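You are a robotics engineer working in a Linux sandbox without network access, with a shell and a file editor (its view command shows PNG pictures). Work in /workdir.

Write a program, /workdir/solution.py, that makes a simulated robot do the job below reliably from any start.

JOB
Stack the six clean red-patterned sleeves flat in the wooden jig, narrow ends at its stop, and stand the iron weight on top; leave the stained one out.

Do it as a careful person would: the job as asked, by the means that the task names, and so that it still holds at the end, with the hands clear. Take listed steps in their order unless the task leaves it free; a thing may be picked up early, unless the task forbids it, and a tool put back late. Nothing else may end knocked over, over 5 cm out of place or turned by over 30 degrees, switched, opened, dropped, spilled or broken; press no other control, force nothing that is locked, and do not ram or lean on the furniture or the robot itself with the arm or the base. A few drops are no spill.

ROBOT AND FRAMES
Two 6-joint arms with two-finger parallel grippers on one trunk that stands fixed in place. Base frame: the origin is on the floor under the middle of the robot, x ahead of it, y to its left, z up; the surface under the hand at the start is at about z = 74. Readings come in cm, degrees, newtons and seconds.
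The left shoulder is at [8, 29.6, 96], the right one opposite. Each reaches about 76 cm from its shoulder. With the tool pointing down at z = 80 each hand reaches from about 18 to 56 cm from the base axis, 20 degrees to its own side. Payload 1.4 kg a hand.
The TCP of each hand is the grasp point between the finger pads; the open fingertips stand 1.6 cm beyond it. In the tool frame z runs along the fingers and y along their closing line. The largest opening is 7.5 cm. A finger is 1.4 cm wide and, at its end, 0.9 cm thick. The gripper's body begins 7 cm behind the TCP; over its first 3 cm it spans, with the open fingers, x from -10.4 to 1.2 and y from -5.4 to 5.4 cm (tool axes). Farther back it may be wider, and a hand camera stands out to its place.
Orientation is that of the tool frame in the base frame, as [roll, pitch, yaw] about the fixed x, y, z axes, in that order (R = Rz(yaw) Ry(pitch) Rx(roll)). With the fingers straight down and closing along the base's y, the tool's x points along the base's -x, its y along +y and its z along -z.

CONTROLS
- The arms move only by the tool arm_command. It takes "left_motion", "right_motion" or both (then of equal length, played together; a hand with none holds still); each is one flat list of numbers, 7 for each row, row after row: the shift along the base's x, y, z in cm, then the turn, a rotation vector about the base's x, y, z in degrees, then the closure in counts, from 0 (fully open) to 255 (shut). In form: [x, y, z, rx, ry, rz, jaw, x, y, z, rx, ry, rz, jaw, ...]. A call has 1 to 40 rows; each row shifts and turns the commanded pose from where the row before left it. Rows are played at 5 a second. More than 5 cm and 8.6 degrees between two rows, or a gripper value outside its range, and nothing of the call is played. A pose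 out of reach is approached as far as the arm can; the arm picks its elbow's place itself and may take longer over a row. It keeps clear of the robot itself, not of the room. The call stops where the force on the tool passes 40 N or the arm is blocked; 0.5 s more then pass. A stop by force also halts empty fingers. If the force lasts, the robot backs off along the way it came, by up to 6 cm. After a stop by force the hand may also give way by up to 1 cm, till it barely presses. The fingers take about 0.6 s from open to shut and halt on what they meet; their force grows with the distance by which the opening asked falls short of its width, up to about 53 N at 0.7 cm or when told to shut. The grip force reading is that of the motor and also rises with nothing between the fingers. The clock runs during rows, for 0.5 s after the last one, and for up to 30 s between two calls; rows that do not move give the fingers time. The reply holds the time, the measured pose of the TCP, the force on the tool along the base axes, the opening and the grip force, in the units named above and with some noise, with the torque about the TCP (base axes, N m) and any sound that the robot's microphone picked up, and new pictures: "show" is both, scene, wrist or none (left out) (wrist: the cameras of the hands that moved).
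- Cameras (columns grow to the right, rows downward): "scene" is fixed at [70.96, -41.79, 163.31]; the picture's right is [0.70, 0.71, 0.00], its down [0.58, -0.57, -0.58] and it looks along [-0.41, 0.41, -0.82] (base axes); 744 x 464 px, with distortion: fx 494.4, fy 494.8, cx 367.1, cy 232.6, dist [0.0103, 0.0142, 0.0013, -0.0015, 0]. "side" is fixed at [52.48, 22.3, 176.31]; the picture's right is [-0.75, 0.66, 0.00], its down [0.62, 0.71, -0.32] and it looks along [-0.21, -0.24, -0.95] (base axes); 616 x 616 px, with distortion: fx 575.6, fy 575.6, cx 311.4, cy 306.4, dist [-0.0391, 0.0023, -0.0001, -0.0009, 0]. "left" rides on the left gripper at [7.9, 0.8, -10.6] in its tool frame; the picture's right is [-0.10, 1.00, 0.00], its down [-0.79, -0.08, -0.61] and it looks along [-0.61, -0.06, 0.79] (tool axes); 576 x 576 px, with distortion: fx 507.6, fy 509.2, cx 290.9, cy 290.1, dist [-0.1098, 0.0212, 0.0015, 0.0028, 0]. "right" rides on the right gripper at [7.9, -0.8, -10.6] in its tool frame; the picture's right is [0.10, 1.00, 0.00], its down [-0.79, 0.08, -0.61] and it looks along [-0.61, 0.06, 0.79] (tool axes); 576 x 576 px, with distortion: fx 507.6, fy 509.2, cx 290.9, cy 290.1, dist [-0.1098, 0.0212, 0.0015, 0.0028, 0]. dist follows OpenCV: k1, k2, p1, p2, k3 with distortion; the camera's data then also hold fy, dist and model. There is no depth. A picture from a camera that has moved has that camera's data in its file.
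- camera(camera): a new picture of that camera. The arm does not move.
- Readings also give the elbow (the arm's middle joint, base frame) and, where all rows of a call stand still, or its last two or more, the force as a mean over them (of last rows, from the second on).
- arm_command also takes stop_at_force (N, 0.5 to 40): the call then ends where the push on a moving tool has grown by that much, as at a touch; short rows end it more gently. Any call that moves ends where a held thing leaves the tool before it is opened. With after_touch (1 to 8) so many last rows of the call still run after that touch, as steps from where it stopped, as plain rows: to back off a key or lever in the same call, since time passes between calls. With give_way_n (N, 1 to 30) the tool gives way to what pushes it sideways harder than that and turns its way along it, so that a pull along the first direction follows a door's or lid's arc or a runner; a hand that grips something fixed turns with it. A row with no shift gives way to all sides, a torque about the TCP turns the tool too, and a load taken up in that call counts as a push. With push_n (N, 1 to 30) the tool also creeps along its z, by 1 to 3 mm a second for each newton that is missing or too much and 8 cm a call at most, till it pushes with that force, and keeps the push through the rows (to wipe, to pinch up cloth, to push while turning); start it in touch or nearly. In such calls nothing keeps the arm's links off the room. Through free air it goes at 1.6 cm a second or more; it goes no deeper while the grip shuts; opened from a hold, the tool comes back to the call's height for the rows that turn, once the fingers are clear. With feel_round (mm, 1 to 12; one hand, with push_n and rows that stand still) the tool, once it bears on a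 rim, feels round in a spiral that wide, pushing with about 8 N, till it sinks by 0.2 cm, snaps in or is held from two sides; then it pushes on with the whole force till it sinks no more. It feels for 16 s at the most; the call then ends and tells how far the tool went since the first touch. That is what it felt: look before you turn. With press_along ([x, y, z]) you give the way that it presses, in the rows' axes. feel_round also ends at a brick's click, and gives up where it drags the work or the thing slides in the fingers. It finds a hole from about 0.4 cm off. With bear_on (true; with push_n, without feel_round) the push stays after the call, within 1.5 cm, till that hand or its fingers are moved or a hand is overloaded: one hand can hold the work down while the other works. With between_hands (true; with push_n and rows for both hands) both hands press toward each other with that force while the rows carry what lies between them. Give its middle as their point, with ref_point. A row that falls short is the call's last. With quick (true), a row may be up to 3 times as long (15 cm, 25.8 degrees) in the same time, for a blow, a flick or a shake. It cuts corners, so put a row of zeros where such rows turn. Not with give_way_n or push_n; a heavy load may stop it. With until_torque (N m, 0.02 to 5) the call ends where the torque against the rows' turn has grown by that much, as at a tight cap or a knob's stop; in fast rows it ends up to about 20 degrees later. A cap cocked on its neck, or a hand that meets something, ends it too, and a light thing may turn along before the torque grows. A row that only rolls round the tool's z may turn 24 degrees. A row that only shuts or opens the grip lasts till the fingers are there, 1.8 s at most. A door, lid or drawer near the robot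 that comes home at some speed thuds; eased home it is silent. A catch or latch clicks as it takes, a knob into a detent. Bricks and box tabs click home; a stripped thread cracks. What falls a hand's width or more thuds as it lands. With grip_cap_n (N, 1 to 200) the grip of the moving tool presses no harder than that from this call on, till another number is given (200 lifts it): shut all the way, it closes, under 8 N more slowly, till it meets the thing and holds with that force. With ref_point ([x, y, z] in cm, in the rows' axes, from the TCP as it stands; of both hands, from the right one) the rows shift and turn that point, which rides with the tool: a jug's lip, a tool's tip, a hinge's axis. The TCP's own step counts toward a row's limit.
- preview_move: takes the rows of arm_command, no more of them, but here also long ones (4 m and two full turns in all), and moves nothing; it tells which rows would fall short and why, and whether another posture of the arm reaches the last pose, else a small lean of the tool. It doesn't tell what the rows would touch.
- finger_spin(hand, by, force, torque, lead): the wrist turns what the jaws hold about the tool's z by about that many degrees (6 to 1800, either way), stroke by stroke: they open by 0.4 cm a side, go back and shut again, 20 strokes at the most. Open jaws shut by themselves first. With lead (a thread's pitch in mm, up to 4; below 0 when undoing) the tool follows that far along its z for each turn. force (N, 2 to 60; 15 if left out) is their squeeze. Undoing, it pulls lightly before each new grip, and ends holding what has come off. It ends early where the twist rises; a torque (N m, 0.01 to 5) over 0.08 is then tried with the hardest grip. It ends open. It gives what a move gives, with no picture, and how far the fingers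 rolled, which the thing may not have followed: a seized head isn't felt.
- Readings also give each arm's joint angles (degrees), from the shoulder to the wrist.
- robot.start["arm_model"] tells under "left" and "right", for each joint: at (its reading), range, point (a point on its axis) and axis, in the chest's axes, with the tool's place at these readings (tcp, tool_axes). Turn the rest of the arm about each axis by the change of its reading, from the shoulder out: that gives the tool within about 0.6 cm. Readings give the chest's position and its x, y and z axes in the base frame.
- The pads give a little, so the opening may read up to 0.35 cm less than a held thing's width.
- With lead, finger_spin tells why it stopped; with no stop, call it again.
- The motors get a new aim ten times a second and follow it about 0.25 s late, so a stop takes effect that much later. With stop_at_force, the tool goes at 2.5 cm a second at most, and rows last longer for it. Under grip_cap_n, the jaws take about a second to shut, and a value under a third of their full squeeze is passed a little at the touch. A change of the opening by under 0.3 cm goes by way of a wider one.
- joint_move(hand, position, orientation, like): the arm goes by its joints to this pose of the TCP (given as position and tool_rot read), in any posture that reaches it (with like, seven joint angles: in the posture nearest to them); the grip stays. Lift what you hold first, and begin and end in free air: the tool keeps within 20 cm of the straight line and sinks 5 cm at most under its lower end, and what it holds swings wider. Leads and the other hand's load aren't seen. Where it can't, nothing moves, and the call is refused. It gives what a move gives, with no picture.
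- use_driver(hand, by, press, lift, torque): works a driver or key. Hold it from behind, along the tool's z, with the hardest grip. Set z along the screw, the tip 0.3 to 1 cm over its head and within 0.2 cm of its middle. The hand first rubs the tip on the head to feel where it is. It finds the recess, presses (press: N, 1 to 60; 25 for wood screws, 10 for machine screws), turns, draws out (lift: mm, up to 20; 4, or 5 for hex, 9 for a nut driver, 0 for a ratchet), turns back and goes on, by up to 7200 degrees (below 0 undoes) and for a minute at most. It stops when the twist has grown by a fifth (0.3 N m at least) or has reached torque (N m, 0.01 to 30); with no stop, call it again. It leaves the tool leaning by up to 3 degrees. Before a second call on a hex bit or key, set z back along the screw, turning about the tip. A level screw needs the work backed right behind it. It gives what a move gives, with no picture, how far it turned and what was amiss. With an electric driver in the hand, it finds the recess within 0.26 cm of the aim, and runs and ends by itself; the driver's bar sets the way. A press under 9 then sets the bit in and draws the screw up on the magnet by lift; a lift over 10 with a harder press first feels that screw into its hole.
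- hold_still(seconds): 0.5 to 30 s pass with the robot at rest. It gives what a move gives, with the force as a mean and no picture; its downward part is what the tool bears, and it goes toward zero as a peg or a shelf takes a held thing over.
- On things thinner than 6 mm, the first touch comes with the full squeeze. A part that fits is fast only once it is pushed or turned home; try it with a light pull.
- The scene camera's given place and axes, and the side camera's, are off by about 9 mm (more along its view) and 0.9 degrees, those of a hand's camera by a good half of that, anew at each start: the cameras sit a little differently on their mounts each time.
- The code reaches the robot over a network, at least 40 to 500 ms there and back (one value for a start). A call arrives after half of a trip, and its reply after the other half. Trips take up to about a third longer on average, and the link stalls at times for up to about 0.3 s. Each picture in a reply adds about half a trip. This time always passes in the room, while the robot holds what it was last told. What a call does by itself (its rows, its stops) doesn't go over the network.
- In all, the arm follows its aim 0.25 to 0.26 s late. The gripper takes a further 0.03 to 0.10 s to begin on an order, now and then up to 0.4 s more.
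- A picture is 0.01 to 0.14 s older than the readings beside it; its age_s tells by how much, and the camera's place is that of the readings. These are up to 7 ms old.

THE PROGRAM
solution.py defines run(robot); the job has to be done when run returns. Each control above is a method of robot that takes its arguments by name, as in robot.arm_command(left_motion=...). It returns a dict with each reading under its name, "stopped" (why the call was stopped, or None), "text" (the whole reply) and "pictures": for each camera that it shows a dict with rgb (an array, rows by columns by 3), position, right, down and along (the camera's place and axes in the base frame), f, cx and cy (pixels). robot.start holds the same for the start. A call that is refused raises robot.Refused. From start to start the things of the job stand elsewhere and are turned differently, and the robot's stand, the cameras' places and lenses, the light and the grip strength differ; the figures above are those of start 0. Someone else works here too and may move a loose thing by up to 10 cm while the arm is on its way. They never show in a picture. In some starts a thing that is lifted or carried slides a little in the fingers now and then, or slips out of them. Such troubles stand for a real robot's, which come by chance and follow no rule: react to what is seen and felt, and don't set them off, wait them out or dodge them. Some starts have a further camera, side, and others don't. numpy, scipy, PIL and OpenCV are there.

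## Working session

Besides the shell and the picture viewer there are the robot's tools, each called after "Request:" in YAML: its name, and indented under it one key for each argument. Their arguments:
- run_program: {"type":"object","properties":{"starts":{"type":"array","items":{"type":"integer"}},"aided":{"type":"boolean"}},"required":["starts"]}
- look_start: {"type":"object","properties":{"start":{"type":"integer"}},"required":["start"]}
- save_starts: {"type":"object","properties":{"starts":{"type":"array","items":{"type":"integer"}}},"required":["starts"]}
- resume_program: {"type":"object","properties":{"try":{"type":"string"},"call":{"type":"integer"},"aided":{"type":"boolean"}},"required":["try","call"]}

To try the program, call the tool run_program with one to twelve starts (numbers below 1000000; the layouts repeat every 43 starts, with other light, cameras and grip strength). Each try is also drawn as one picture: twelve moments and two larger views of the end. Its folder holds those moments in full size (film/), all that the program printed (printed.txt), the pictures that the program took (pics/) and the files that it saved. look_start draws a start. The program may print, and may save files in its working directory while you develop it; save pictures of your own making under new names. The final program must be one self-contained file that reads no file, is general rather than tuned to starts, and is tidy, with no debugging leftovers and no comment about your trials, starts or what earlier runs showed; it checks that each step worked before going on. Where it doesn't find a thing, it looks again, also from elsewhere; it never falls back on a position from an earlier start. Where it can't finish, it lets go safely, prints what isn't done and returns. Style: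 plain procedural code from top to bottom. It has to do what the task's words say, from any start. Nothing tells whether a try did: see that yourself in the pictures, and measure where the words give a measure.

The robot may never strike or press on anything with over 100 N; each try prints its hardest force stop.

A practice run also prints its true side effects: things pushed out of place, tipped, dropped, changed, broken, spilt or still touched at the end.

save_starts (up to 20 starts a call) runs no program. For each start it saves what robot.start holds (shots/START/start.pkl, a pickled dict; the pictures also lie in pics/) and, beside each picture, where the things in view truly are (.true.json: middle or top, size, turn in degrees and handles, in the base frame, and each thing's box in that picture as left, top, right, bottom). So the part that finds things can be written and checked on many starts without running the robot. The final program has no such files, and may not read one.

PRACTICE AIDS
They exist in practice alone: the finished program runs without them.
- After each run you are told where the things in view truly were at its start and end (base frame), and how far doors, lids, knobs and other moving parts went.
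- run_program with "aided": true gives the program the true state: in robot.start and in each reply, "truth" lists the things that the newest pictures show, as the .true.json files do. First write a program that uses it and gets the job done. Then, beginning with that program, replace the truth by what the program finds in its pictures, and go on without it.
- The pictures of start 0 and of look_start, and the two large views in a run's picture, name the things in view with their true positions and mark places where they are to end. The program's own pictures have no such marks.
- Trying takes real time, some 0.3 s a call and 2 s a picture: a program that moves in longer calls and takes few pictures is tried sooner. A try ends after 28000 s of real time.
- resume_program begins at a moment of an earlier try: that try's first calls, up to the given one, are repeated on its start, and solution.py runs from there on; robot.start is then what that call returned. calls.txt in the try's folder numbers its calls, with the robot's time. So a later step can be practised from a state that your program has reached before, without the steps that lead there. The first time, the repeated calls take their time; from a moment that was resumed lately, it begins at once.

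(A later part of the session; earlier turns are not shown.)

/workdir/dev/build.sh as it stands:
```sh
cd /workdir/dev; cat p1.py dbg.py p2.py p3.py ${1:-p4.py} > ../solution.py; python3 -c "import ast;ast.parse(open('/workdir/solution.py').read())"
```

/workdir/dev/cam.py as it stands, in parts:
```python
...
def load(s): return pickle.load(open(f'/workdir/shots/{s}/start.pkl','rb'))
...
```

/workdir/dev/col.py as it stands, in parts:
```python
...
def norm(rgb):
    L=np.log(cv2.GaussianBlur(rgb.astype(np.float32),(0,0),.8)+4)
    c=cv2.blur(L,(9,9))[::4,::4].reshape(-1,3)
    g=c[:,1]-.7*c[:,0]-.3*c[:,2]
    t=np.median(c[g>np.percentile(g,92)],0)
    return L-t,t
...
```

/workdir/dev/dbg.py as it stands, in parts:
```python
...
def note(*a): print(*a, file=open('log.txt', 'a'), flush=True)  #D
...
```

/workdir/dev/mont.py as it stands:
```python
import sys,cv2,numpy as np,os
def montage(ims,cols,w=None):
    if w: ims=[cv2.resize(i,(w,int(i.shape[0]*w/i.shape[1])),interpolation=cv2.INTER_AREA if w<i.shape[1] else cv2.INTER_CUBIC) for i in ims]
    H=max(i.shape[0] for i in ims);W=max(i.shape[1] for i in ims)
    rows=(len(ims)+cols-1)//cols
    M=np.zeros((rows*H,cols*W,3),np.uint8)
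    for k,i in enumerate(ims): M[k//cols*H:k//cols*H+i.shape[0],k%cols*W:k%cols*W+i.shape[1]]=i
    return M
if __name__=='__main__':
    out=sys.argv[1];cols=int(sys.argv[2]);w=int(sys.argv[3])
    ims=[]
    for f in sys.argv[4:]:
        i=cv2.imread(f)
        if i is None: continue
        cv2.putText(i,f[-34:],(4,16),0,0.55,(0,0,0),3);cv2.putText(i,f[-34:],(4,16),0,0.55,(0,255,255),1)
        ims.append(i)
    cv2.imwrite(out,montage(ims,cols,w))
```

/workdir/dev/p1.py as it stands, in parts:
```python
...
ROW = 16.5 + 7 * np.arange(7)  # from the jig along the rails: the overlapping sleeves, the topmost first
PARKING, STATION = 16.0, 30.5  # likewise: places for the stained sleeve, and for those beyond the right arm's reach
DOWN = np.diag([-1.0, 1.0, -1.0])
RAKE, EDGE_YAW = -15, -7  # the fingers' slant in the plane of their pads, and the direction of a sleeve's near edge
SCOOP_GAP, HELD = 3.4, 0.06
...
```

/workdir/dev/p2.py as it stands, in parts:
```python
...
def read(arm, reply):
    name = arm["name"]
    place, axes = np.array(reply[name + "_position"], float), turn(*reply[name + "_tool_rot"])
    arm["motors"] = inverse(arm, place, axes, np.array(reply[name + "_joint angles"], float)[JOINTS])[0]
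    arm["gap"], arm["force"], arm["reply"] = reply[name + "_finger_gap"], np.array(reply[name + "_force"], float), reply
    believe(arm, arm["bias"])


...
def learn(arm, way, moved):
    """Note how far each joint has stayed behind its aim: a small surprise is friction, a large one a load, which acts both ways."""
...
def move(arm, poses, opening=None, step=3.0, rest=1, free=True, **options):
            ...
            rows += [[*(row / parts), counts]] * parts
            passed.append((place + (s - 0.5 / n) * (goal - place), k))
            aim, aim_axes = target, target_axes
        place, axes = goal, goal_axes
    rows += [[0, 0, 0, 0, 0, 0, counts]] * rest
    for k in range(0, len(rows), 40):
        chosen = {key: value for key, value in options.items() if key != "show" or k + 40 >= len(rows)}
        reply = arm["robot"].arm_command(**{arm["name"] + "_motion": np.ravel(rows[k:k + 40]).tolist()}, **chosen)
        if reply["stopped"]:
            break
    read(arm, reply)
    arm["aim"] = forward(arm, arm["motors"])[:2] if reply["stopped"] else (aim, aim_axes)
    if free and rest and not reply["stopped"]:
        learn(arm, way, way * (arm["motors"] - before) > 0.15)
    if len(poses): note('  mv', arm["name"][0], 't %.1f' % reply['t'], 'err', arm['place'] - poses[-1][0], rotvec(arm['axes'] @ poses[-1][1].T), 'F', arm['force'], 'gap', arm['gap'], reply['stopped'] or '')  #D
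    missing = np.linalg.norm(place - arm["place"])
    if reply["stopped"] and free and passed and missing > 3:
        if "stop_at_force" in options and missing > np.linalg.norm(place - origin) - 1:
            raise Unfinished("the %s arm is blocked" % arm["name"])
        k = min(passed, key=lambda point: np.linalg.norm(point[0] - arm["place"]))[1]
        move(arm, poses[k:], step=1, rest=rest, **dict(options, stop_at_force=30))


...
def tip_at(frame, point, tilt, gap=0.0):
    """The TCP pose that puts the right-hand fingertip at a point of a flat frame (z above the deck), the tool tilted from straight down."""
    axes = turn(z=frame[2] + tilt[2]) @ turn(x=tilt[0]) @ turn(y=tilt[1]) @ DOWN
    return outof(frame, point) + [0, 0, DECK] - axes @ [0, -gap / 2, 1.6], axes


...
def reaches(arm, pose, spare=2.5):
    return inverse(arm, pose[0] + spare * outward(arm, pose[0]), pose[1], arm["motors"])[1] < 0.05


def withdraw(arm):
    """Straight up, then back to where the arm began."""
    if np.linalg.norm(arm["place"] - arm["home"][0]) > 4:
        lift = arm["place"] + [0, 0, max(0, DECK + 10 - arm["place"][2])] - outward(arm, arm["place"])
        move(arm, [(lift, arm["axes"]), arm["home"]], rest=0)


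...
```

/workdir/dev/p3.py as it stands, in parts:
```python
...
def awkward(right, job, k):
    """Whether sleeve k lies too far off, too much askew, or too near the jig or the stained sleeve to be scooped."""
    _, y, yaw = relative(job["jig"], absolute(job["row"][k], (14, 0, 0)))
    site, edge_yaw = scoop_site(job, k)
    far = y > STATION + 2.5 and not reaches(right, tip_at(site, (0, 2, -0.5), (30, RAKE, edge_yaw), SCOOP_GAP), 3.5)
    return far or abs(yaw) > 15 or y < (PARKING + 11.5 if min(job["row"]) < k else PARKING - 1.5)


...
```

```bash
cd /workdir; cat dev/p3.py
```

```text
# ---------------------------------------------------------------- looking

def things(job, without=None, margin=1.0):
    """The fixtures and the paper that may hide them; the sleeves on the rails are drawn larger by the margin."""
    parts = fixtures(job["jig"]) + [sleeve(pose, DECK, margin) for k, pose in job["row"].items() if k != without]
    return parts + [solid(job["jig"], (0, 30), (-4, -8.3), (4, 8.3), DECK, DECK + 0.2, PAPER)] * (job["stacked"] > 0)


def fixed_edges(job):
    return range(len(fixtures(job["jig"])))


def new_job(jig):
    """The jig, and where on the rails beside it to look for the sleeves, the topmost first."""
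    return {"jig": jig, "row": {k: absolute(jig, (0.2, y, 0)) for k, y in enumerate(ROW)}, "stacked": 0, "doubt": 8}


def survey(view):
    """Where the scene camera sees the jig with the row of sleeves."""
    jig = np.array([28.0, -17.0, 0.0])
    for grids, gap in (([span(18, 1), span(25, 1), span(12, 4)], 3), ([span(1, 0.25), span(1, 0.25), span(3, 0.5)], 1.5)):
        solids = things(new_job(jig), margin=0)
        jig = search(view, outline(view, solids, range(len(solids)), 1.5), jig, grids, gap)
    return jig


def find_camera(view, arm, job, share):
    """The change of the hand's believed pose that fits the view to the fixtures; None if they aren't recognised."""
    solids, centre, best = things(job, margin=0), np.r_[arm["place"][:2], 0], (0, None)
    edges = outline(view, solids, range(len(solids)), 0.8)
    tries = [(centre, 0.5), (search(view, edges, centre, [span(1.5, 0.3), span(1.5, 0.3), [0]], 7), 0.7)] * arm["located"]
    for seen, doubt in tries + [(None, 1.5)]:
        if seen is None:
            seen = search(view, edges, centre, [span(5, 0.5), span(5, 0.5), span(4, 4)], 12)
        first = np.r_[(centre - seen)[:2], 0, 0, 0, -seen[2]]
        ranges = [reach for reach in (30, 18, 10, 6, 4) if reach < 40 * doubt]
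        change, _, count, shares = fit(shifted(view, arm["place"], first), arm["place"] + first[:3], (doubt, 3 * doubt), ranges, things(job), fixed_edges(job))
        note('   cam', first[[0, 1, 5]], change, count, round(shares[0], 2))  #D
        change = np.r_[first[:3] + change[:3], rotvec(spin(change[3:]) @ spin(first[3:]))]
        likely = np.linalg.norm(arm["place"] + change[:3] - forward(arm, arm["motors"])[0]) < job["doubt"]
        if likely and count > 1.1 * best[0] and count >= 40 and shares[0] > share:
            best = count, change
            if shares[0] > 0.85:
                break
    return best[1]


def look(arm, job, share=0.65):
    """Correct the arm's bias by its camera's picture. Returns the corrected view, or None."""
    view = hand_view(arm)
    dump(arm, job)  #D
    change = find_camera(view, arm, job, share)
    if change is None:
        snap('nolook')  #D
        return None
    view = shifted(view, arm["place"], change)
    correct(arm, change)
    arm["located"] = True
    return view


def look_at_jig(arm, job, heights=(9, 13, 17)):
    for height in heights:
        move(arm, [tip_at(job["jig"], (7, -3, height), (40, 0, -14))], 7.5, rest=2, show="wrist")
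        view = look(arm, job)
        if view is not None:
            return view
    raise Unfinished("the jig is not recognised")


def find_jig(right):
    """Find the jig and the stained sleeve from above, then place the jig where the right arm's readings have it."""
    view = new_view(right["robot"].start["pictures"]["scene"])
    job = seen = new_job(survey(view))
    blots = [blot(view, pose) for pose in seen["row"].values()]
    look_at_jig(right, job, (13, 17, 21))
    shift = np.r_[(forward(right, right["motors"])[0] - right["place"])[:2], 0]
    correct(right, np.r_[shift, 0, 0, 0])
    job = dict(new_job(seen["jig"] + shift), doubt=3.5, scene_shift=shift, stained=np.argmax(blots) if max(blots) > 3 else None)
    move(right, [tip_at(job["jig"], (15, -7.5, 5), (61, RAKE, EDGE_YAW))], 2, rest=2, show="wrist")
    look(right, job)
    job["bias at jig"] = right["bias"]
    return job


def find_sleeve(arm, job, k):
    """Look for sleeve k where it was last known, then from higher up and farther around. Notes its pose; returns the view."""
    middle = absolute(job["row"][k], (14, 0, 0))
    for height, grids, gap in ((9, (span(2.5, 0.25), span(3, 0.25), span(12, 1)), 6), (14, (span(6, 0.5), span(8, 0.5), span(32, 2)), 9),
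                               (19, (span(10, 0.5), span(14, 0.5), span(45, 3)), 9)):
        if arm["name"] == "right":
            spot = tip_at(middle * [1, 1, 0], (-5, -8 - (height - 9) / 2, height), (44, 0, -14))
        else:
            spot = tip_at(np.r_[middle[0], middle[1] - 1, min(bearing(arm, middle), -15)], (-9, 0, height + 1), (0, 0, 0))
        move(arm, [spot], 7.5, rest=2, show="wrist")
        view = look(arm, job) or hand_view(arm)
        solids = things(job, without=k)
        edges = outline(view, solids + [sleeve(job["row"][k], DECK + 0.03)], [len(solids)], 0.7)
        pose = absolute(search(view, edges, middle, grids, gap), (-14, 0, 0))
        change, pose, count, shares = fit(view, arm["place"], (0.3, 0.9), (10, 6, 4, 4), solids, fixed_edges(job), pose)
        note('   sleeve', k, relative(job["jig"], pose), change, count, np.round(shares, 2), 'blot', blot(view, pose)); snap('sleeve%d' % k)  #D
        if min(shares) > 0.65:
            view = shifted(view, arm["place"], change)
            correct(arm, change)
            job["row"][k] = pose
            return view
    raise Unfinished("sleeve %d of the row is not found" % (k + 1))


# ---------------------------------------------------------------- sleeves

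def drag(arm, start, goal, point, level, press):
    """Put the shut fingertips on a point of a sleeve at about this level, press, and slide it from one flat pose to another."""
    heading = min(bearing(arm, (outof(start, point) + outof(goal, point)) / 2), 0) - start[2]
    for lean in range(8, 48, 8):
        tilt = (0, -lean, heading)
        x, y, z = np.add(point, [0, 0, level]) + turn(z=heading) @ turn(y=-lean) @ [0.2, 0, 0]
        if all(reaches(arm, tip_at(pose, (x, y, z + 4), tilt)) for pose in (start, goal)):
            break
    note('   drag', relative(start, goal), point, tilt)  #D
    move(arm, [tip_at(start, (x, y, z + 5), tilt)], 0, rest=0)
    arrive(arm, tip_at(start, (x, y, z + 1.5), tilt), 0.5)
    z = touch(arm, start, (x, y, z - 1.1), tilt)
    ahead, length = np.zeros(3), np.linalg.norm(outof(goal, point) - outof(start, point))
    x, y = tip_of(arm, start)[:2]
    for share in (1, 1, 1, 1) if length < 4 else (0.2, 0.6, 1, 1):
        place, axes = tip_at(start + share * (goal - start), (x, y, z - press), tilt)
        move(arm, [(place + ahead, axes)], step=1.2, free=False)
        short = (place - arm["place"]) * [1, 1, 0]
        note('     short', short, arm['force'])  #D
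        if share == 1 and np.linalg.norm(short) < 0.25 + 0.07 * length:
            break
        ahead += 0.7 * short
    move(arm, [(arm["place"] + [0, 0, 4], axes)], step=2, rest=0)


def slide(left, job, k, y):
    """Slide sleeve k along the rails in short legs, until it lies square and this far from the jig.

    It may swivel under the fingertips, so they press on the rail from which that would straighten it.
    They also work it a little toward the robot, away from what stands beyond its wide end."""
    jig, slack = job["jig"], 1
    for _ in range(10):
        find_sleeve(left, job, k)
        start = relative(jig, job["row"][k])
        middle, yaw = outof(start, (14, 0, 0))[1], start[2]
        rest = abs(y - middle)
        if rest < 1.3 * slack and abs(yaw) < 6 * slack:
            withdraw(left)
            return
        slack += 0.3 * (rest < 4)
        way = np.copysign(max(rest / (rest // 10 + 1), abs(yaw) / 4 - 2.5), y - middle)
        inward = np.clip(start[0] + 0.8, -0.5, 0.7)
        rail = (RAILS[2] if np.sign(way) * yaw < -8 else RAILS[1]) + inward / 2
        point = into(start, (rail, outof(start, (rail - start[0], np.copysign(1.5, way), 0))[1], 0))
        goal = absolute(jig, (rail - inward - point[0], middle + way, 0))
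        drag(left, job["row"][k], goal, point, 0, 1.2)
        job["row"][k] = goal
        truth(left["robot"], 'dragged', 8, 70)  #D
    raise Unfinished("sleeve %d of the row does not slide" % (k + 1))


def scoop_site(job, k):
    """Where the near edge of sleeve k crosses between the middle rails, and the yaw of a finger pad along that edge."""
    x, y, yaw = relative(job["jig"], absolute(job["row"][k], (15.5, -5.3, 0)))
    return absolute(job["jig"], (np.clip(x, 14.0, 15.4), y, 0)), EDGE_YAW + yaw


def scoop(arm, job, k, clearance):
    """Skim the lower finger over the table and under the edge of sleeve k, turn it flatter, shut and lift.

    Returns how far from its narrow end the sleeve is held, or None."""
    site, yaw = scoop_site(job, k)
    upright, flat = (30, RAKE, yaw), (52, RAKE, yaw)
    held(arm, job, 'before')  #D
    move(arm, [tip_at(site, p, upright, SCOOP_GAP) for p in ((-0.5, -1.2, 4.5), (0, -0.7, 1.6))], SCOOP_GAP, step=2)
    table = touch(arm, site, (0, -0.7, -1.4), upright, SCOOP_GAP)
    for y, z in ((-1.2, 0.28), (-0.4, 0.13), (0.4, 0.03), (1.5, 0)):
        move(arm, [tip_at(site, (0, y, table + clearance + z), upright, SCOOP_GAP)], step=0.5, free=y < 1)
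        note('   slid', tip_of(arm, site, SCOOP_GAP) - [0, 0, table])  #D
    grip = tip_of(arm, job["row"][k], SCOOP_GAP)[0]
    move(arm, [tip_at(site, (0, 2.1, table + 1.0), flat, SCOOP_GAP)], step=1.2, rest=0)
    move(arm, [], 0, rest=4)
    note('   shut', round(grip, 2), tip_of(arm, job["row"][k]), arm["gap"])  #D
    job["row"][k] = job["row"][k] + [0, 1, 0]
    move(arm, [tip_at(site, p, flat) for p in ((0, 2.5, 4), (0, 0, 10))], step=2, rest=0)
    return grip if arm["gap"] > HELD else None


def bring(arm, job, k, grip):
    """Carry sleeve k to above the jig. If it slips out before that, note where it must have fallen and return False."""
    believe(arm, job["bias at jig"])
    here, above = tip_of(arm, job["jig"]), np.array([grip + 4, 0.5, 13])
    count = int(here[1] / 10) + 1
    for share in np.arange(1, count + 1) / count:
        move(arm, [tip_at(job["jig"], here + share * (above - here), (52 + 20 * share, RAKE, EDGE_YAW + 1.7))], step=2.5, rest=0)
        x, y, _ = tip_of(arm, job["jig"])
        if arm["gap"] <= HELD and y > 4:
            job["row"][k] = absolute(job["jig"], (x - grip, y + 6, 0))
            return False
    del job["row"][k]
    return True


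def lay(arm, job, grip):
    """Bring the held sleeve down between the fences, a little back where they are wider apart, and slide it up to the stop."""
    way = [(4, -3, 8.5, 72), (2.5, -5, 5.5, 67), (1.0, -4.0, 3.4, 63), (-0.2, -3.4, 2.5, 61), (-0.2, -6.8, 2.5, 61), (-0.2, -7.5, 5, 61)]
    way = [tip_at(job["jig"], (grip + x, y, z), (tilt, RAKE, EDGE_YAW + 1.7)) for x, y, z, tilt in way]
    move(arm, way[:3], step=1.5)
    move(arm, way[3:4], step=0.8)
    held(arm, job, 'low %.2f' % arm['gap'])  #D
    move(arm, [], 2, rest=3)
    move(arm, way[4:], step=1.2, rest=2, show="wrist")
    job["stacked"] += 1
    if look(arm, job, 0.9) is not None:
        job["bias at jig"] = arm["bias"]
    truth(arm["robot"], 'laid', -99, 9)  #D


def stack_faults(view, job):
    """How much of each fence's top is under paper, by side and end, and how far the paper stands out at the wide end."""
    def paper(x, y, z):
        points = outof(job["jig"], np.stack(np.broadcast_arrays(x, y, z), -1))
        return sample(view["maps"][PAPER], project(view, points)), shows(view, points)

    x = np.linspace(*FENCES.T, 16, axis=1)
    tops, seen = paper(x, np.reshape([-1, 1], (2, 1, 1)) * (3.85 + 0.12 * x), FENCE_TOP)
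    ends = paper(np.arange(24, 34, 0.1), span(4, 1)[:, None], DECK + 0.1 * job["stacked"] + 0.1)[0]
    note('   faults', (tops * seen).sum(2).ravel(), seen.sum(2).ravel(), 24 + 0.1 * (ends > 0.5).sum(1) - 27)  #D
    return (tops * seen).sum(2) / np.maximum(seen.sum(2), 6), np.median(24 + 0.1 * (ends > 0.5).sum(1)) - 26.75


def tuck(arm, job, side, x, beyond):
    """Through the gap between the fences, push a sleeve's edge inward until it is this far beyond its place."""
    jig, tilt, edge = job["jig"], (0, -8, 0), 2.8 + 0.12 * x + 1.0 - beyond
    move(arm, [tip_at(jig, (15, side * 9, z), tilt) for z in (6, 1)], 0)
    deck = touch(arm, jig, (15, side * 9, -1.8), tilt) + DECK - TOP
    move(arm, [tip_at(jig, p, tilt) for p in ((15, side * 9, deck + 1), (x, side * 8.5, deck + 0.6))], step=1)
    for y in (edge + 1.2, edge):
        move(arm, [tip_at(jig, (x, side * y, deck + 0.5), tilt)], step=0.6)
    held(arm, job, 'tucked')  #D
    move(arm, [tip_at(jig, (x, side * (edge + 1.5), deck + z), tilt) for z in (1, 6)], step=2, rest=0)


def settle(right, job):
    """Check that the top sleeve lies flat between the fences and at the stop, and nudge it until it does."""
    jig, tucks, drags = job["jig"], 0, 0
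    for _ in range(7):
        covered, gap = stack_faults(look_at_jig(right, job), job)
        snap('check')  #D
        if covered.max() > 0.3 + 0.05 * tucks:
            side, end = np.unravel_index(covered.argmax(), covered.shape)
            tuck(right, job, (-1, 1)[side], (12.3, 15.3)[end], 0.3 + 0.3 * tucks)
            tucks += 1
        elif gap > 0.45 + 0.15 * drags:
            drag(right, absolute(jig, (gap, 0, 0)), absolute(jig, (-0.4 - 0.2 * drags, 0, 0)), (14, 0, 0), 0.12 * job["stacked"], 0.5)
            drags += 1
        else:
            return
        truth(right["robot"], 'nudged', -99, 9)  #D
    raise Unfinished("a sleeve does not lie flat at the stop")


def make_room(right, job):
    move(right, [tip_at(job["jig"], (8, -14, 14), (40, 0, -14))], 7.5, rest=0)


def awkward(right, job, k):
    """Whether sleeve k lies too far off, too much askew, or too near the jig or the stained sleeve to be scooped."""
    _, y, yaw = relative(job["jig"], absolute(job["row"][k], (14, 0, 0)))
    site, edge_yaw = scoop_site(job, k)
    far = y > STATION + 2.5 and not reaches(right, tip_at(site, (0, 2, -0.5), (30, RAKE, edge_yaw), SCOOP_GAP), 3.5)
    return far or abs(yaw) > 15 or y < (PARKING + 11.5 if min(job["row"]) < k else PARKING - 1.5)


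def stack_sleeve(right, left, job, k):
    """Take sleeve k to the jig, unless it turns out to be stained."""
    for clearance in (0.17, 0.1, 0.2, 0.05, 0.25, 0.12, 0.17, 0.1):
        if awkward(right, job, k):
            make_room(right, job)
            slide(left, job, k, min(STATION, ROW[k]))
        if blot(find_sleeve(right, job, k), job["row"][k]) > 4.5:
            job["stained"] = k
            return
        grip = None if awkward(right, job, k) else scoop(right, job, k, clearance)
        if grip is not None and bring(right, job, k, grip):
            lay(right, job, grip)
            settle(right, job)
            return
    raise Unfinished("sleeve %d of the row could not be picked up" % (k + 1))


def stack_sleeves(right, left, job):
    """Stack the clean sleeves from the top of the row down. The stained one is slid off those under it, and back afterward."""
    for k in range(len(ROW)):
        note('SLEEVE', k)  #D
        if k != job["stained"]:
            stack_sleeve(right, left, job, k)
        if k == job["stained"] and k < len(ROW) - 1:
            make_room(right, job)
            slide(left, job, k, PARKING)
    make_room(right, job)
    for k in job["row"]:
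        slide(left, job, k, ROW[k])
```

```bash
cd /workdir; cat dev/p4.py
```

```text
# ---------------------------------------------------------------- weight

def camera_clear(job, place, axes):
    camera = place + axes @ [7.9, 0, -10.6]
    gaps = [np.hypot(max(0, -cv2.pointPolygonTest(part["corners"][:, :2].astype(np.float32), tuple(camera[:2]), True)), max(0, camera[2] - part["high"]))
            for part in things(job, margin=0)]
    return min(gaps + [camera[2] - TOP]) > 2.8 and (camera[0] > 22 or camera[2] > 90)


def stance(arm, job, foot, lean, spare):
    """Tool axes with this lean in which the arm can hold the standing weight with its camera clear of everything, or None."""
    knob = foot + KNOB
    for swing in (0, 12, -12, 24, -24, 36, -36, 50, -50):
        axes = turn(z=bearing(arm, knob) + swing) @ turn(y=-lean) @ DOWN
        if all(camera_clear(job, knob - back * axes[:, 2], axes) for back in (0, 2, 4)) and reaches(arm, (knob + [0, 0, 2], axes), spare):
            return axes
    return None


def plan_weight(arms, job, foot, goal):
    """The arm that can carry the weight most upright, and its tool axes for taking it and for setting it down."""
    for spare, lean, arm in itertools.product((3, 2, 1, 0), (15, 25, 33, 40, 45, 50, 54, 57), arms):
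        taking, setting = stance(arm, job, foot, lean, spare), stance(arm, job, goal, lean, spare)
        if taking is not None and setting is not None:
            note('   plan', arm['name'], lean, spare, foot, np.degrees(np.arctan2([taking[1, 2], setting[1, 2]], [taking[0, 2], setting[0, 2]])))  #D
            return arm, taking, setting
    raise Unfinished("the weight is out of reach")


def find_weight(arms, job, goal):
    """Where the scene camera shows the weight's foot, and whether that is in the jig."""
    for arm in arms:
        withdraw(arm)
    view = new_view(arms[0]["robot"].camera(camera="scene")["pictures"]["scene"])
    foot, match = spot_weight(view, (58, -5, TOP), (28, 45))
    x, y, _ = into(job["jig"], foot + job["scene_shift"])
    in_jig = 0 < x < 27 and abs(y) < 8
    if in_jig:
        foot, match = spot_weight(view, (foot[0], foot[1], goal[2]), (3, 3), 0.3)
    note('   scene weight', foot + job["scene_shift"], match, in_jig, into(job['jig'], foot + job["scene_shift"])); wsnap(view, foot); wtruth(arms[0]['robot'], job)  #D
    return foot + job["scene_shift"], in_jig and match > 0.6


def see_weight(arm, foot, axes, back, room):
    """Look from this far back at the weight. Returns its foot, if it shows within this room of where it is expected."""
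    move(arm, [(foot + KNOB - back * axes[:, 2], axes)], step=2, rest=2, show="wrist")
    view = hand_view(arm)
    dump(arm, {'knob': foot + KNOB})  #D
    rough, match = spot_weight(view, foot, (room, room))
    knob, share = fit_weight(view, rough)
    note('   knob', rough - foot, round(match, 2), knob - KNOB - foot, round(share, 2)); wsnap(view, knob - KNOB)  #D
    return knob - KNOB if match > 0.25 and share > 0.7 and abs(knob - KNOB - foot)[2] < 4 else None


def grip_knob(arm, knob, axes):
    """Shut the fingers on the knob. Tells whether they hold it."""
    move(arm, [(knob - 1.5 * axes[:, 2], axes)], step=1.2)
    arrive(arm, (knob, axes), 0.35, step=0.8)
    move(arm, [], 0, rest=5)
    wtruth(arm['robot'], None, arm)  #D
    return 2 < arm["gap"] < 3.3


def carry(arm, job, knob, axes):
    """Bring the held knob just above this place, low and if possible through the jig's open end. Tells whether it is still held.

    The first lift only takes up the load, and shows by how much the arm sags under it."""
    place, taking = arm["place"], arm["axes"]
    gate = outof(job["jig"], (32, 0, knob[2] + 3.5)), taking
    by_gate = into(job["jig"], place)[0] > 28 and reaches(arm, gate)
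    legs = [([(place + [0, 0, 7], taking)], 1.2), ([(place + [0, 0, 5.5], taking)] + [gate] * int(by_gate) + [(knob + [0, 0, 4], axes)], 1.6)]
    for poses, step in legs + [([(knob + [0, 0, height], axes)], 0.8) for height in (2.5, 1.2)]:
        if arm["gap"] > 1:
            move(arm, poses, step=step)
            wtruth(arm['robot'], None, arm)  #D
    return arm["gap"] > 1


def set_down(arm):
    """Sink by the shoulder alone until the load stands, so that no other joint shoves it sideways."""
    q = arm["motors"] + arm["bias"]
    sink = np.array([0, 0.3 / -forward(arm, q)[2][2, 1], 0, 0, 0, 0])
    for k in range(2, 50):
        pose = forward(arm, q + k * sink)[:2]
        move(arm, [pose], free=False)
        if arm["place"][2] > pose[0][2] + 0.5:
            break
    wtruth(arm['robot'], None, arm)  #D


def let_go(arm):
    """Stop aiming above the load, open and back off."""
    arm["lead"] = np.array([-PLAY, PLAY])
    move(arm, [(arm["place"], arm["axes"])], free=False)
    move(arm, [], 6, rest=4)
    place, axes = arm["place"], arm["axes"]
    move(arm, [(place - 1.5 * axes[:, 2] + [0, 0, 1.5], axes), (place - 4 * axes[:, 2] + [0, 0, 5], axes)], step=1.2)


def place_weight(arms, job):
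    """Move the weight until the scene camera shows it standing on the middle of the stack."""
    goal = outof(job["jig"], (13.8, 0, DECK + 0.1 * job["stacked"] + 0.2))
    for attempt in range(10):
        rough, in_jig = find_weight(arms, job, goal)
        if in_jig and np.linalg.norm(rough - goal) < 1.7 + 0.2 * attempt:
            return
        arm, taking, setting = plan_weight(arms, job, rough, goal)
        move(arm, [(rough + KNOB - 10 * taking[:, 2] + [0, 0, 4], taking)], 7.5, rest=0)
        foot = see_weight(arm, rough, taking, 10, 9)
        if foot is not None:
            arm, taking, setting = plan_weight([arm], job, np.r_[foot[:2], rough[2]], goal)
            foot = see_weight(arm, foot, taking, 5, 2)
        if foot is None:
            continue
        hold = KNOB + [0, 0, 0.7 * taking[2, 2] ** 2]
        if grip_knob(arm, foot + hold, taking) and carry(arm, job, goal + hold + in_jig * (foot - rough) + 0.8 * outward(arm, goal), setting):
            set_down(arm)
        let_go(arm)
    raise Unfinished("the weight does not stand on the middle of the stack")


# ---------------------------------------------------------------- the job

def clear_away(arm):
    if arm["opening"] == 0 and arm["gap"] > HELD:
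        set_down(arm)
        let_go(arm)
    withdraw(arm)


def run(robot):
    right, left = new_arm(robot, "right"), new_arm(robot, "left")
    undone = "stacking the clean sleeves and standing the weight on them"
    try:
        job = find_jig(right)
        stack_sleeves(right, left, job)
        undone = "standing the weight on the stack"
        place_weight((right, left), job)
    except (Unfinished, robot.Refused) as reason:
        print("Not done: %s, because %s." % (undone, reason))
    for arm in (right, left):
        try:
            clear_away(arm)
        except (Unfinished, robot.Refused) as reason:
            print("Not done: taking the %s hand clear, because %s." % (arm["name"], reason))
    truth(robot, 'end')  #D
```

View /workdir/start0/pics/000_scene.png

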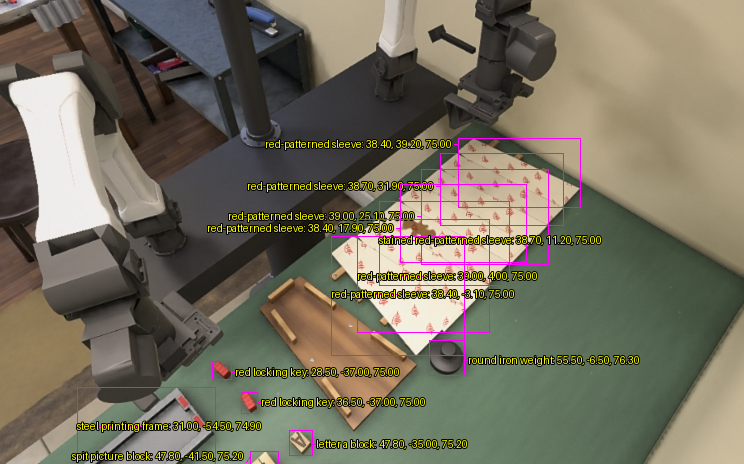

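```bash
cd /workdir; ls; ls runs 2>/dev/null | tail -8; cat dev/show.sh; python3 - <<'E'
import pickle,glob,json,numpy as np
for s in range(30):
    d=pickle.load(open(f'shots/{s}/start.pkl','rb'))
    print(s, d['left_position'], d['right_position'], d['chest position'])
E
```

```text
dev
pics
runs
shots
solution.py
start0
049_start29
049_start4
049_start5
049_start9
050_start2
051_start2
051_start4
052_start2
# usage: show.sh run [width]
grep -v "dump\|^  mv.*gap [0-9.]* $" /workdir/runs/$1*/log.txt -h | sed 's/  */ /g; s/np.float64//g; s/, .foot_top_z.*}//' | cut -c1-${2:-200}
0 [31.52, 23.75, 99.5] [28.98, -42.16, 96.47] [0.01, 0.01, 96.0]
1 [29.77, 15.39, 96.56] [28.17, -43.36, 96.4] [-0.01, 0.0, 96.0]
2 [30.29, 14.36, 96.59] [26.15, -46.46, 98.39] [-0.0, 0.02, 95.99]
3 [32.28, 30.88, 96.52] [30.63, -37.7, 96.52] [-0.01, 0.0, 96.01]
4 [31.78, 29.16, 96.6] [30.85, -37.16, 96.23] [0.01, -0.0, 96.0]
5 [34.85, 18.5, 96.64] [27.01, -45.36, 96.4] [-0.01, -0.0, 95.99]
6 [32.27, 22.76, 99.5] [28.13, -43.37, 96.37] [0.01, -0.01, 96.0]
7 [32.32, 22.92, 96.54] [28.39, -43.21, 96.38] [-0.01, -0.01, 96.0]
8 [35.26, 26.68, 96.56] [28.62, -43.02, 96.36] [-0.01, -0.02, 96.0]
9 [35.08, 23.42, 96.63] [28.87, -41.79, 98.41] [-0.0, 0.0, 96.01]
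10 [30.37, 13.94, 96.59] [26.56, -45.37, 96.47] [-0.0, 0.01, 96.0]
11 [35.51, 22.94, 96.64] [28.67, -42.68, 96.31] [0.0, -0.01, 96.01]
12 [34.58, 19.42, 96.59] [27.38, -44.86, 98.97] [-0.01, 0.01, 96.01]
13 [25.91, 29.96, 96.49] [30.85, -37.52, 96.44] [-0.02, -0.0, 95.99]
14 [29.05, 26.56, 98.87] [29.7, -40.09, 96.43] [0.0, 0.0, 96.01]
15 [29.73, 26.21, 103.16] [30.93, -37.19, 96.14] [-0.01, 0.01, 95.99]
16 [31.7, 23.96, 96.54] [28.65, -42.78, 96.46] [-0.01, 0.0, 96.0]
17 [29.95, 15.03, 102.81] [27.27, -45.19, 101.61] [-0.0, 0.01, 96.0]
18 [29.41, 16.05, 101.1] [26.75, -45.25, 96.43] [-0.0, -0.01, 95.99]
19 [25.15, 10.21, 101.63] [27.29, -44.89, 96.31] [-0.0, -0.01, 96.01]
20 [31.44, 23.89, 101.13] [28.79, -42.8, 101.57] [-0.01, -0.01, 95.98]
21 [29.61, 15.4, 96.59] [26.89, -45.52, 96.46] [0.01, 0.0, 96.0]
22 [27.03, 28.78, 102.72] [30.89, -37.03, 98.83] [0.0, -0.0, 96.02]
23 [34.94, 18.67, 96.62] [26.71, -45.6, 99.06] [0.02, 0.0, 95.99]
24 [30.31, 13.97, 98.92] [27.0, -45.51, 96.44] [-0.01, 0.02, 96.0]
25 [29.04, 16.59, 103.0] [28.7, -41.81, 96.17] [-0.01, 0.0, 96.0]
26 [29.57, 15.51, 102.04] [28.37, -43.52, 101.4] [0.01, -0.01, 96.0]
27 [30.03, 14.43, 96.59] [27.98, -44.04, 102.0] [-0.0, -0.0, 96.0]
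28 [26.03, 7.75, 100.75] [26.24, -46.66, 96.41] [0.01, -0.01, 95.99]
29 [30.12, 14.82, 102.1] [26.46, -46.49, 99.3] [0.0, 0.03, 96.01]
```

```bash
cd /workdir; sh dev/show.sh 051_start2 190 | grep -v -E "slid|HELD before| cam " | sed -n 1,70p; ls runs/051_start2
```

```text
SLEEVE 0
 sleeve 0 [-0.2 16.55 -1.02] [ 0. -0. 0.02 -0.03 0.05 0.02] 124 [0.98 0.99] blot 0.0
 TRUE [-0.1 16.5 -0.6] z0.1 [ 0.5 23.5 -0.2] z0.1 s[ 0.2 30.5 0.6] z0.1 [-0.1 37.5 -0.4] z0.1 [ 0.5 44.5 0.2] z0.1 [ 0.2 51.5 -0.6] z0.1 [-0.1 58.5 0.6] z0.1
 touch [-0.66 -0.09 -0.85] -1.4
 shut 15.53 [15.48 -2.13 1.49] 0.13
 HELD low 0.13 tip [15.3 -3.3 2.4] NF [0.1 2.2 0.2] NN [ 0.3 -3.3 1.5] WN [27.2 -5.2 1.8] WF [26.6 6.5 0.2] C [13.9 0.1 1. ]
 TRUE laid [ 0.2 -0.6 2.4] z0.3
 faults [0.02 0.11 0.02 0.16] [12 12 13 16] [-0.1 -0.1 -0.1 -0.1 -0.1 -0.1 -0.2 -0.2 -0.2]
SLEEVE 1
 sleeve 1 [ 0.32 23.45 -0.98] [ 0. 0.08 -0. -0.33 0.01 -0.2 ] 140 [1.02 0.99] blot 0.0
 touch [-0.11 0.26 -0.76] -1.4
 shut 15.26 [14.87 -2.19 1.39] 0.14
 HELD low 0.14 tip [15. -3.4 2.6] NF [0.5 1.8 0.3] NN [ 0.7 -3.5 2. ] WN [27.4 -6. 2.7] WF [27.2 5.7 0.3] C [14.3 -0.4 1.4]
 TRUE laid [ 0.4 -0.6 0.4] z0.5 [ 0.1 -0.6 2.4] z0.3
 faults [0.04 0.1 0.2 0.15] [11 11 13 16] [0.3 0.3 0.3 0.3 0.3 0.3 0.3 0.3 0.3]
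 drag [-0.95 -0. 0. ] (14, 0, 0) (0, -8, (-1.0))
 touch [-0.14 0.02 -0.27] -0.832165379807987
 short [-0.85 -0.04 -0. ] [ 3.8 -1.3 3.4]
 short [-0.8 -0.06 -0. ] [ 4. -2. 7.2]
 short [-0.03 -0.11 -0. ] [ 5.8 -0.8 3.3]
 TRUE nudged [-0.1 -0.5 0. ] z2.2 [-0.1 -0.5 1.9] z0.3
 faults [0.12 0.11 0.12 0.14] [12 11 13 16] [-0.2 -0.2 -0.2 -0.3 -0.3 -0.3 -0.4 -0.3 -0.4]
SLEEVE 2
 sleeve 2 [ 0.11 32.35 0.6 ] [ 0.13 -0.06 0.06 -0.42 0.8 -0.02] 116 [1.04 1.01] blot 7.8125
 drag [-0.77 -8.1 -0.6 ] [11.23 -1.5 0. ] (0, -8, (-50.25248825154689))
 touch [-0.05 0.05 -0.17] -1.072165379807987
 short [-0.56 -0.14 -0. ] [-3.6 6.5 9.4]
 short [-0.17 0.21 -0. ] [-2.4 7.1 7.4]
 short [ 0.81 0.09 -0. ] [-4.1 5.9 4.1]
 TRUE dragged s[-2. 21.7 4.5] z0.1 [-0.1 37.6 -0.6] z0.1 [ 0.5 44.5 0.2] z0.1 [ 0.2 51.5 -0.6] z0.1 [-0.1 58.5 0.6] z0.1
 sleeve 2 [-2.05 21.77 4.34] [-0.02 -0.19 0.04 0.36 -0.06 0.12] 300 [1. 1.02] blot 9.125
 drag [ 0.14 -5.8 -4.34] [12.72 -1.49 0. ] (0, -8, (-61.65337578745745))
 touch [-0.05 0.2 -0.52] -1.072165379807987
 short [-0.51 0.42 -0. ] [-5.3 7. 5.8]
 short [-0.23 0.3 -0. ] [-3.8 8.5 4.1]
 short [-0.04 0.25 -0. ] [-4.1 9. 3. ]
 TRUE dragged s[-1.1 15.8 0.4] z0.1 [-0.1 37.6 -0.6] z0.1 [ 0.5 44.5 0.2] z0.1 [ 0.2 51.5 -0.6] z0.1 [-0.1 58.5 0.6] z0.1
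 sleeve 2 [-1.23 15.86 0.28] [ 0.01 -0.12 -0.03 0.19 0.02 -0.04] 303 [0.91 1.01] blot 11.125
SLEEVE 3
 sleeve 3 [-0.24 38.09 -1.34] [-0. -0.02 -0. 0. -0.02 0.02] 154 [1.03 0.99] blot 0.0
 touch [ 0.02 0.15 -0.7 ] -1.4
 shut 15.44 [15.3 -2.16 1.52] 0.07
 HELD low 0.07 tip [15. -3.3 2.5] NF [-0. 2.8 0.2] NN [-0. -2.6 1.6] WN [26.8 -5.7 2.3] WF [26.8 6.1 0.3] C [13.7 0.2 1.2]
 TRUE laid [-0.1 -0.5 0.4] z0.5 [-0.1 -0.5 1.9] z0.3 [-0.1 0.1 -0.4] z0.5
 faults [0.1 0.06 0.2 0.1 ] [11 10 13 16] [-0.5 -0.5 -0.4 -0.4 -0.4 -0.4 -0.4 -0.3 -0.3]
SLEEVE 4
 sleeve 4 [ 0.43 44.93 0.37] [-0. -0.01 -0.01 0.01 -0.02 0.01] 155 [1.01 0.99] blot 0.0
 touch [-4.94 -3.58 6.95] -1.4
 shut 10.32 [10.86 -7.43 14.65] 0.0
 sleeve 4 [ 0.63 44.75 1.21] [-0.04 0.01 -0.07 0.05 -0.28 0. ] 59 [1.02 1. ] blot 0.0
 touch [-6.1 -4.69 7.77] -1.4
 shut 8.51 [11.45 -5.5 11.66] 0.0
 sleeve 4 [ 0.47 45.18 0.42] [ 0.01 0.05 0.01 -0.06 0.08 -0.05] 107 [1.05 1. ] blot 0.0
 touch [-6.9 -5.75 6.5 ] -1.4
 shut 1.14 [ 1.69 -20.67 8.24] 0.02
 sleeve 4 [-1.73 48.58 -4.1 ] [-0.01 -0.01 -0.03 0.03 0.02 -0.03] 1 [0.01 0.27] blot 0.0
 sleeve 4 [-4.3 46.09 -0.22] [-0.38 -0.09 -0.15 -0.74 -0.07 0. ] 29 [1.07 0.97] blot 0.0
 touch [ -7.84 -15.56 5.39] -1.4
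 shut 20.29 [ 17.31 -11.26 13.5 ] 0.01
 sleeve 4 [ -6.52 47.04 -12.22] [0. 0. 0. 0. 0. 0.] 0 [0. 0.] blot 0.0
 sleeve 4 [ 1.67 51.81 -13.55] [ 0.01 0.05 0.07 0.88 -0.28 -0.35] 0 [0. 0.75] blot 0.0
 sleeve 4 [-0.24 41.09 7.41] [ 0.07 -0.13 0.04 -1.48 -0.58 0.55] 10 [0.83 1. ] blot 0.0
 touch [-4.47 -7.18 14.38] -1.4
 shut 3.86 [ 2.46 -12.43 31.69] 0.01
 sleeve 4 [ 0.45 45.44 -2.66] [-0.26 0.2 -0.47 -0.33 -0.92 -0.08] 294 [0.83 0.75] blot 0.0
 touch [ 0.52 -34.71 28.37] -1.4
 shut 40.7 [ 40.23 -28. 63.48] 0.0
 sleeve 4 [ -1.65 46.38 -14.66] [0. 0. 0. 0. 0. 0.] 0 [0. 0.] blot 0.0
 sleeve 4 [ -3.2 45.86 -34.66] [0. 0. 0. 0. 0. 0.] 0 [0. 0.] blot 0.0
 sleeve 4 [ -5.22 42.32 -47.66] [0. 0. 0. 0. 0. 0.] 0 [0. 0.] blot 0.0
calls.txt
d01.pkl
d02.pkl
d03.pkl
d04.pkl
d05.pkl
d06.pkl
d07.pkl
d08.pkl
d09.pkl
d10.pkl
d11.pkl
d12.pkl
d13.pkl
d14.pkl
d15.pkl
d16.pkl
d17.pkl
d18.pkl
d19.pkl
d20.pkl
d21.pkl
d22.pkl
d23.pkl
d24.pkl
d25.pkl
d26.pkl
d27.pkl
film
film.png
log.txt
pics
printed.txt
solution.py
v01_sleeve0.jpg
v02_check.jpg
v03_sleeve1.jpg
v04_check.jpg
v05_check.jpg
v06_sleeve2.jpg
v07_sleeve2.jpg
v08_sleeve2.jpg
v09_sleeve3.jpg
v10_nolook.jpg
v11_check.jpg
v12_sleeve4.jpg
v13_sleeve4.jpg
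v14_sleeve4.jpg
v15_nolook.jpg
v16_sleeve4.jpg
v17_nolook.jpg
v18_sleeve4.jpg
v19_nolook.jpg
v20_sleeve4.jpg
v21_nolook.jpg
v22_sleeve4.jpg
v23_nolook.jpg
v24_sleeve4.jpg
v25_sleeve4.jpg
v26_nolook.jpg
v27_sleeve4.jpg
v28_nolook.jpg
v29_sleeve4.jpg
v30_nolook.jpg
v31_sleeve4.jpg
```

```bash
cd /workdir; python3 dev/mont.py dev/a.png 3 560 runs/051_start2/v04_check.jpg runs/051_start2/v05_check.jpg runs/051_start2/v11_check.jpg
```

```text
(no output)
```

View /workdir/dev/a.png

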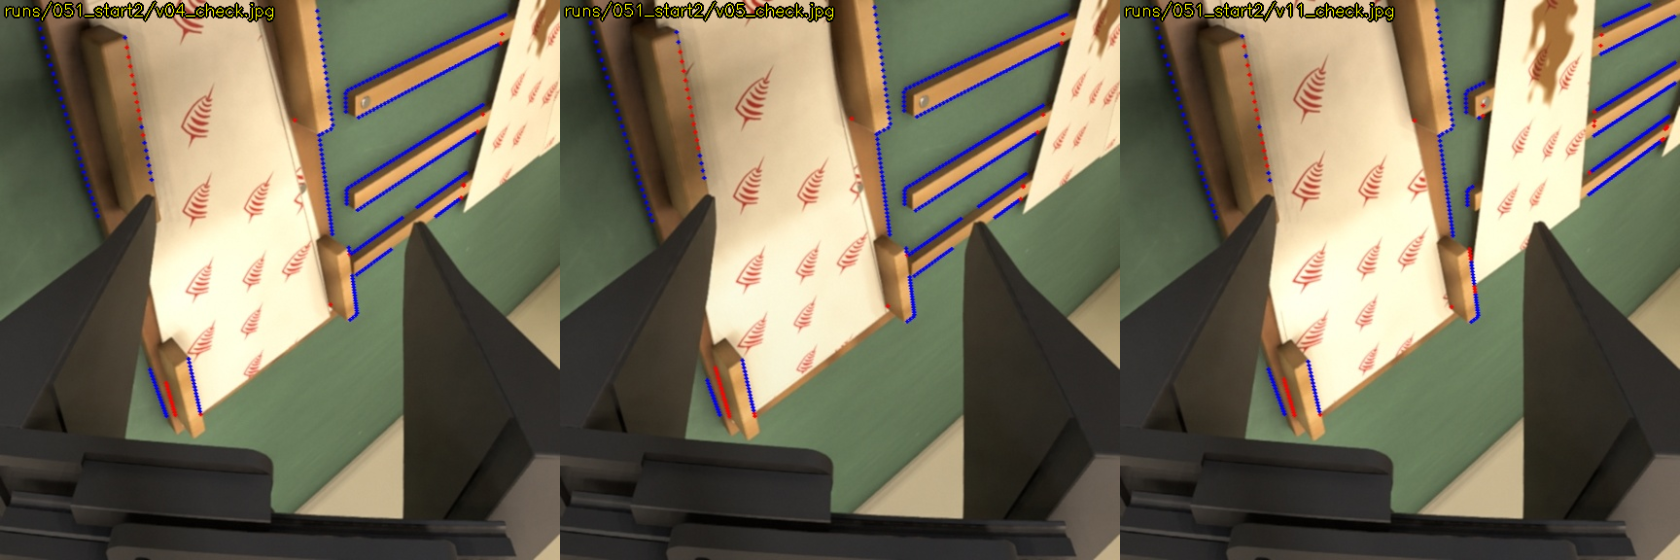

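```bash
cd /workdir; python3 - <<'E'
import re
def sub(path, a, b):
    s=open(path).read(); assert s.count(a)==1, (path, a, s.count(a)); open(path,'w').write(s.replace(a,b))
sub('dev/p2.py', '''    if free and rest and not reply["stopped"]:
        learn(arm, way, way * (arm["motors"] - before) > 0.15)
''', '''    missing, loaded = np.linalg.norm(place - arm["place"]), arm["gap"] > arm["opening"] + 1
    if free and rest and not reply["stopped"] and (missing < 3 or loaded):
        learn(arm, way, way * (arm["motors"] - before) > 0.15)
''')
sub('dev/p2.py', '''    missing = np.linalg.norm(place - arm["place"])
    if reply''', '''    if reply''')
sub('dev/p2.py', '"""Straight up, then back to where the arm began."""', '"""Straight up, then back to the arm\'s resting place."""')
sub('dev/p3.py', '''    far = y > STATION + 2.5 and not reaches(right, tip_at(site, (0, 2, -0.5), (30, RAKE, edge_yaw), SCOOP_GAP), 3.5)
''', '''    far = y > 47 or y > STATION + 2.5 and not reaches(right, tip_at(site, (0, 2, -0.5), (30, RAKE, edge_yaw), SCOOP_GAP), 3.5)
''')
sub('dev/p3.py', '''    for clearance in (0.17, 0.1, 0.2, 0.05, 0.25, 0.12, 0.17, 0.1):
        if awkward(right, job, k):
''', '''    for attempt, clearance in enumerate((0.17, 0.1, 0.2, 0.05, 0.25, 0.12, 0.17, 0.1)):
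        if attempt == 3 or awkward(right, job, k):
''')
sub('dev/p3.py', '(-0.4 - 0.2 * drags, 0, 0)', '(-0.3 - 0.2 * drags, 0, 0)')
sub('dev/p3.py', '''    for k in range(len(ROW)):
        note('SLEEVE', k)  #D
''', '''    left["home"] = np.array([30, job["jig"][1] + 54, 101]), DOWN
    withdraw(left)
    for k in range(len(ROW)):
        note('SLEEVE', k)  #D
''')
E
sh dev/build.sh
```

```text
(no output)
```

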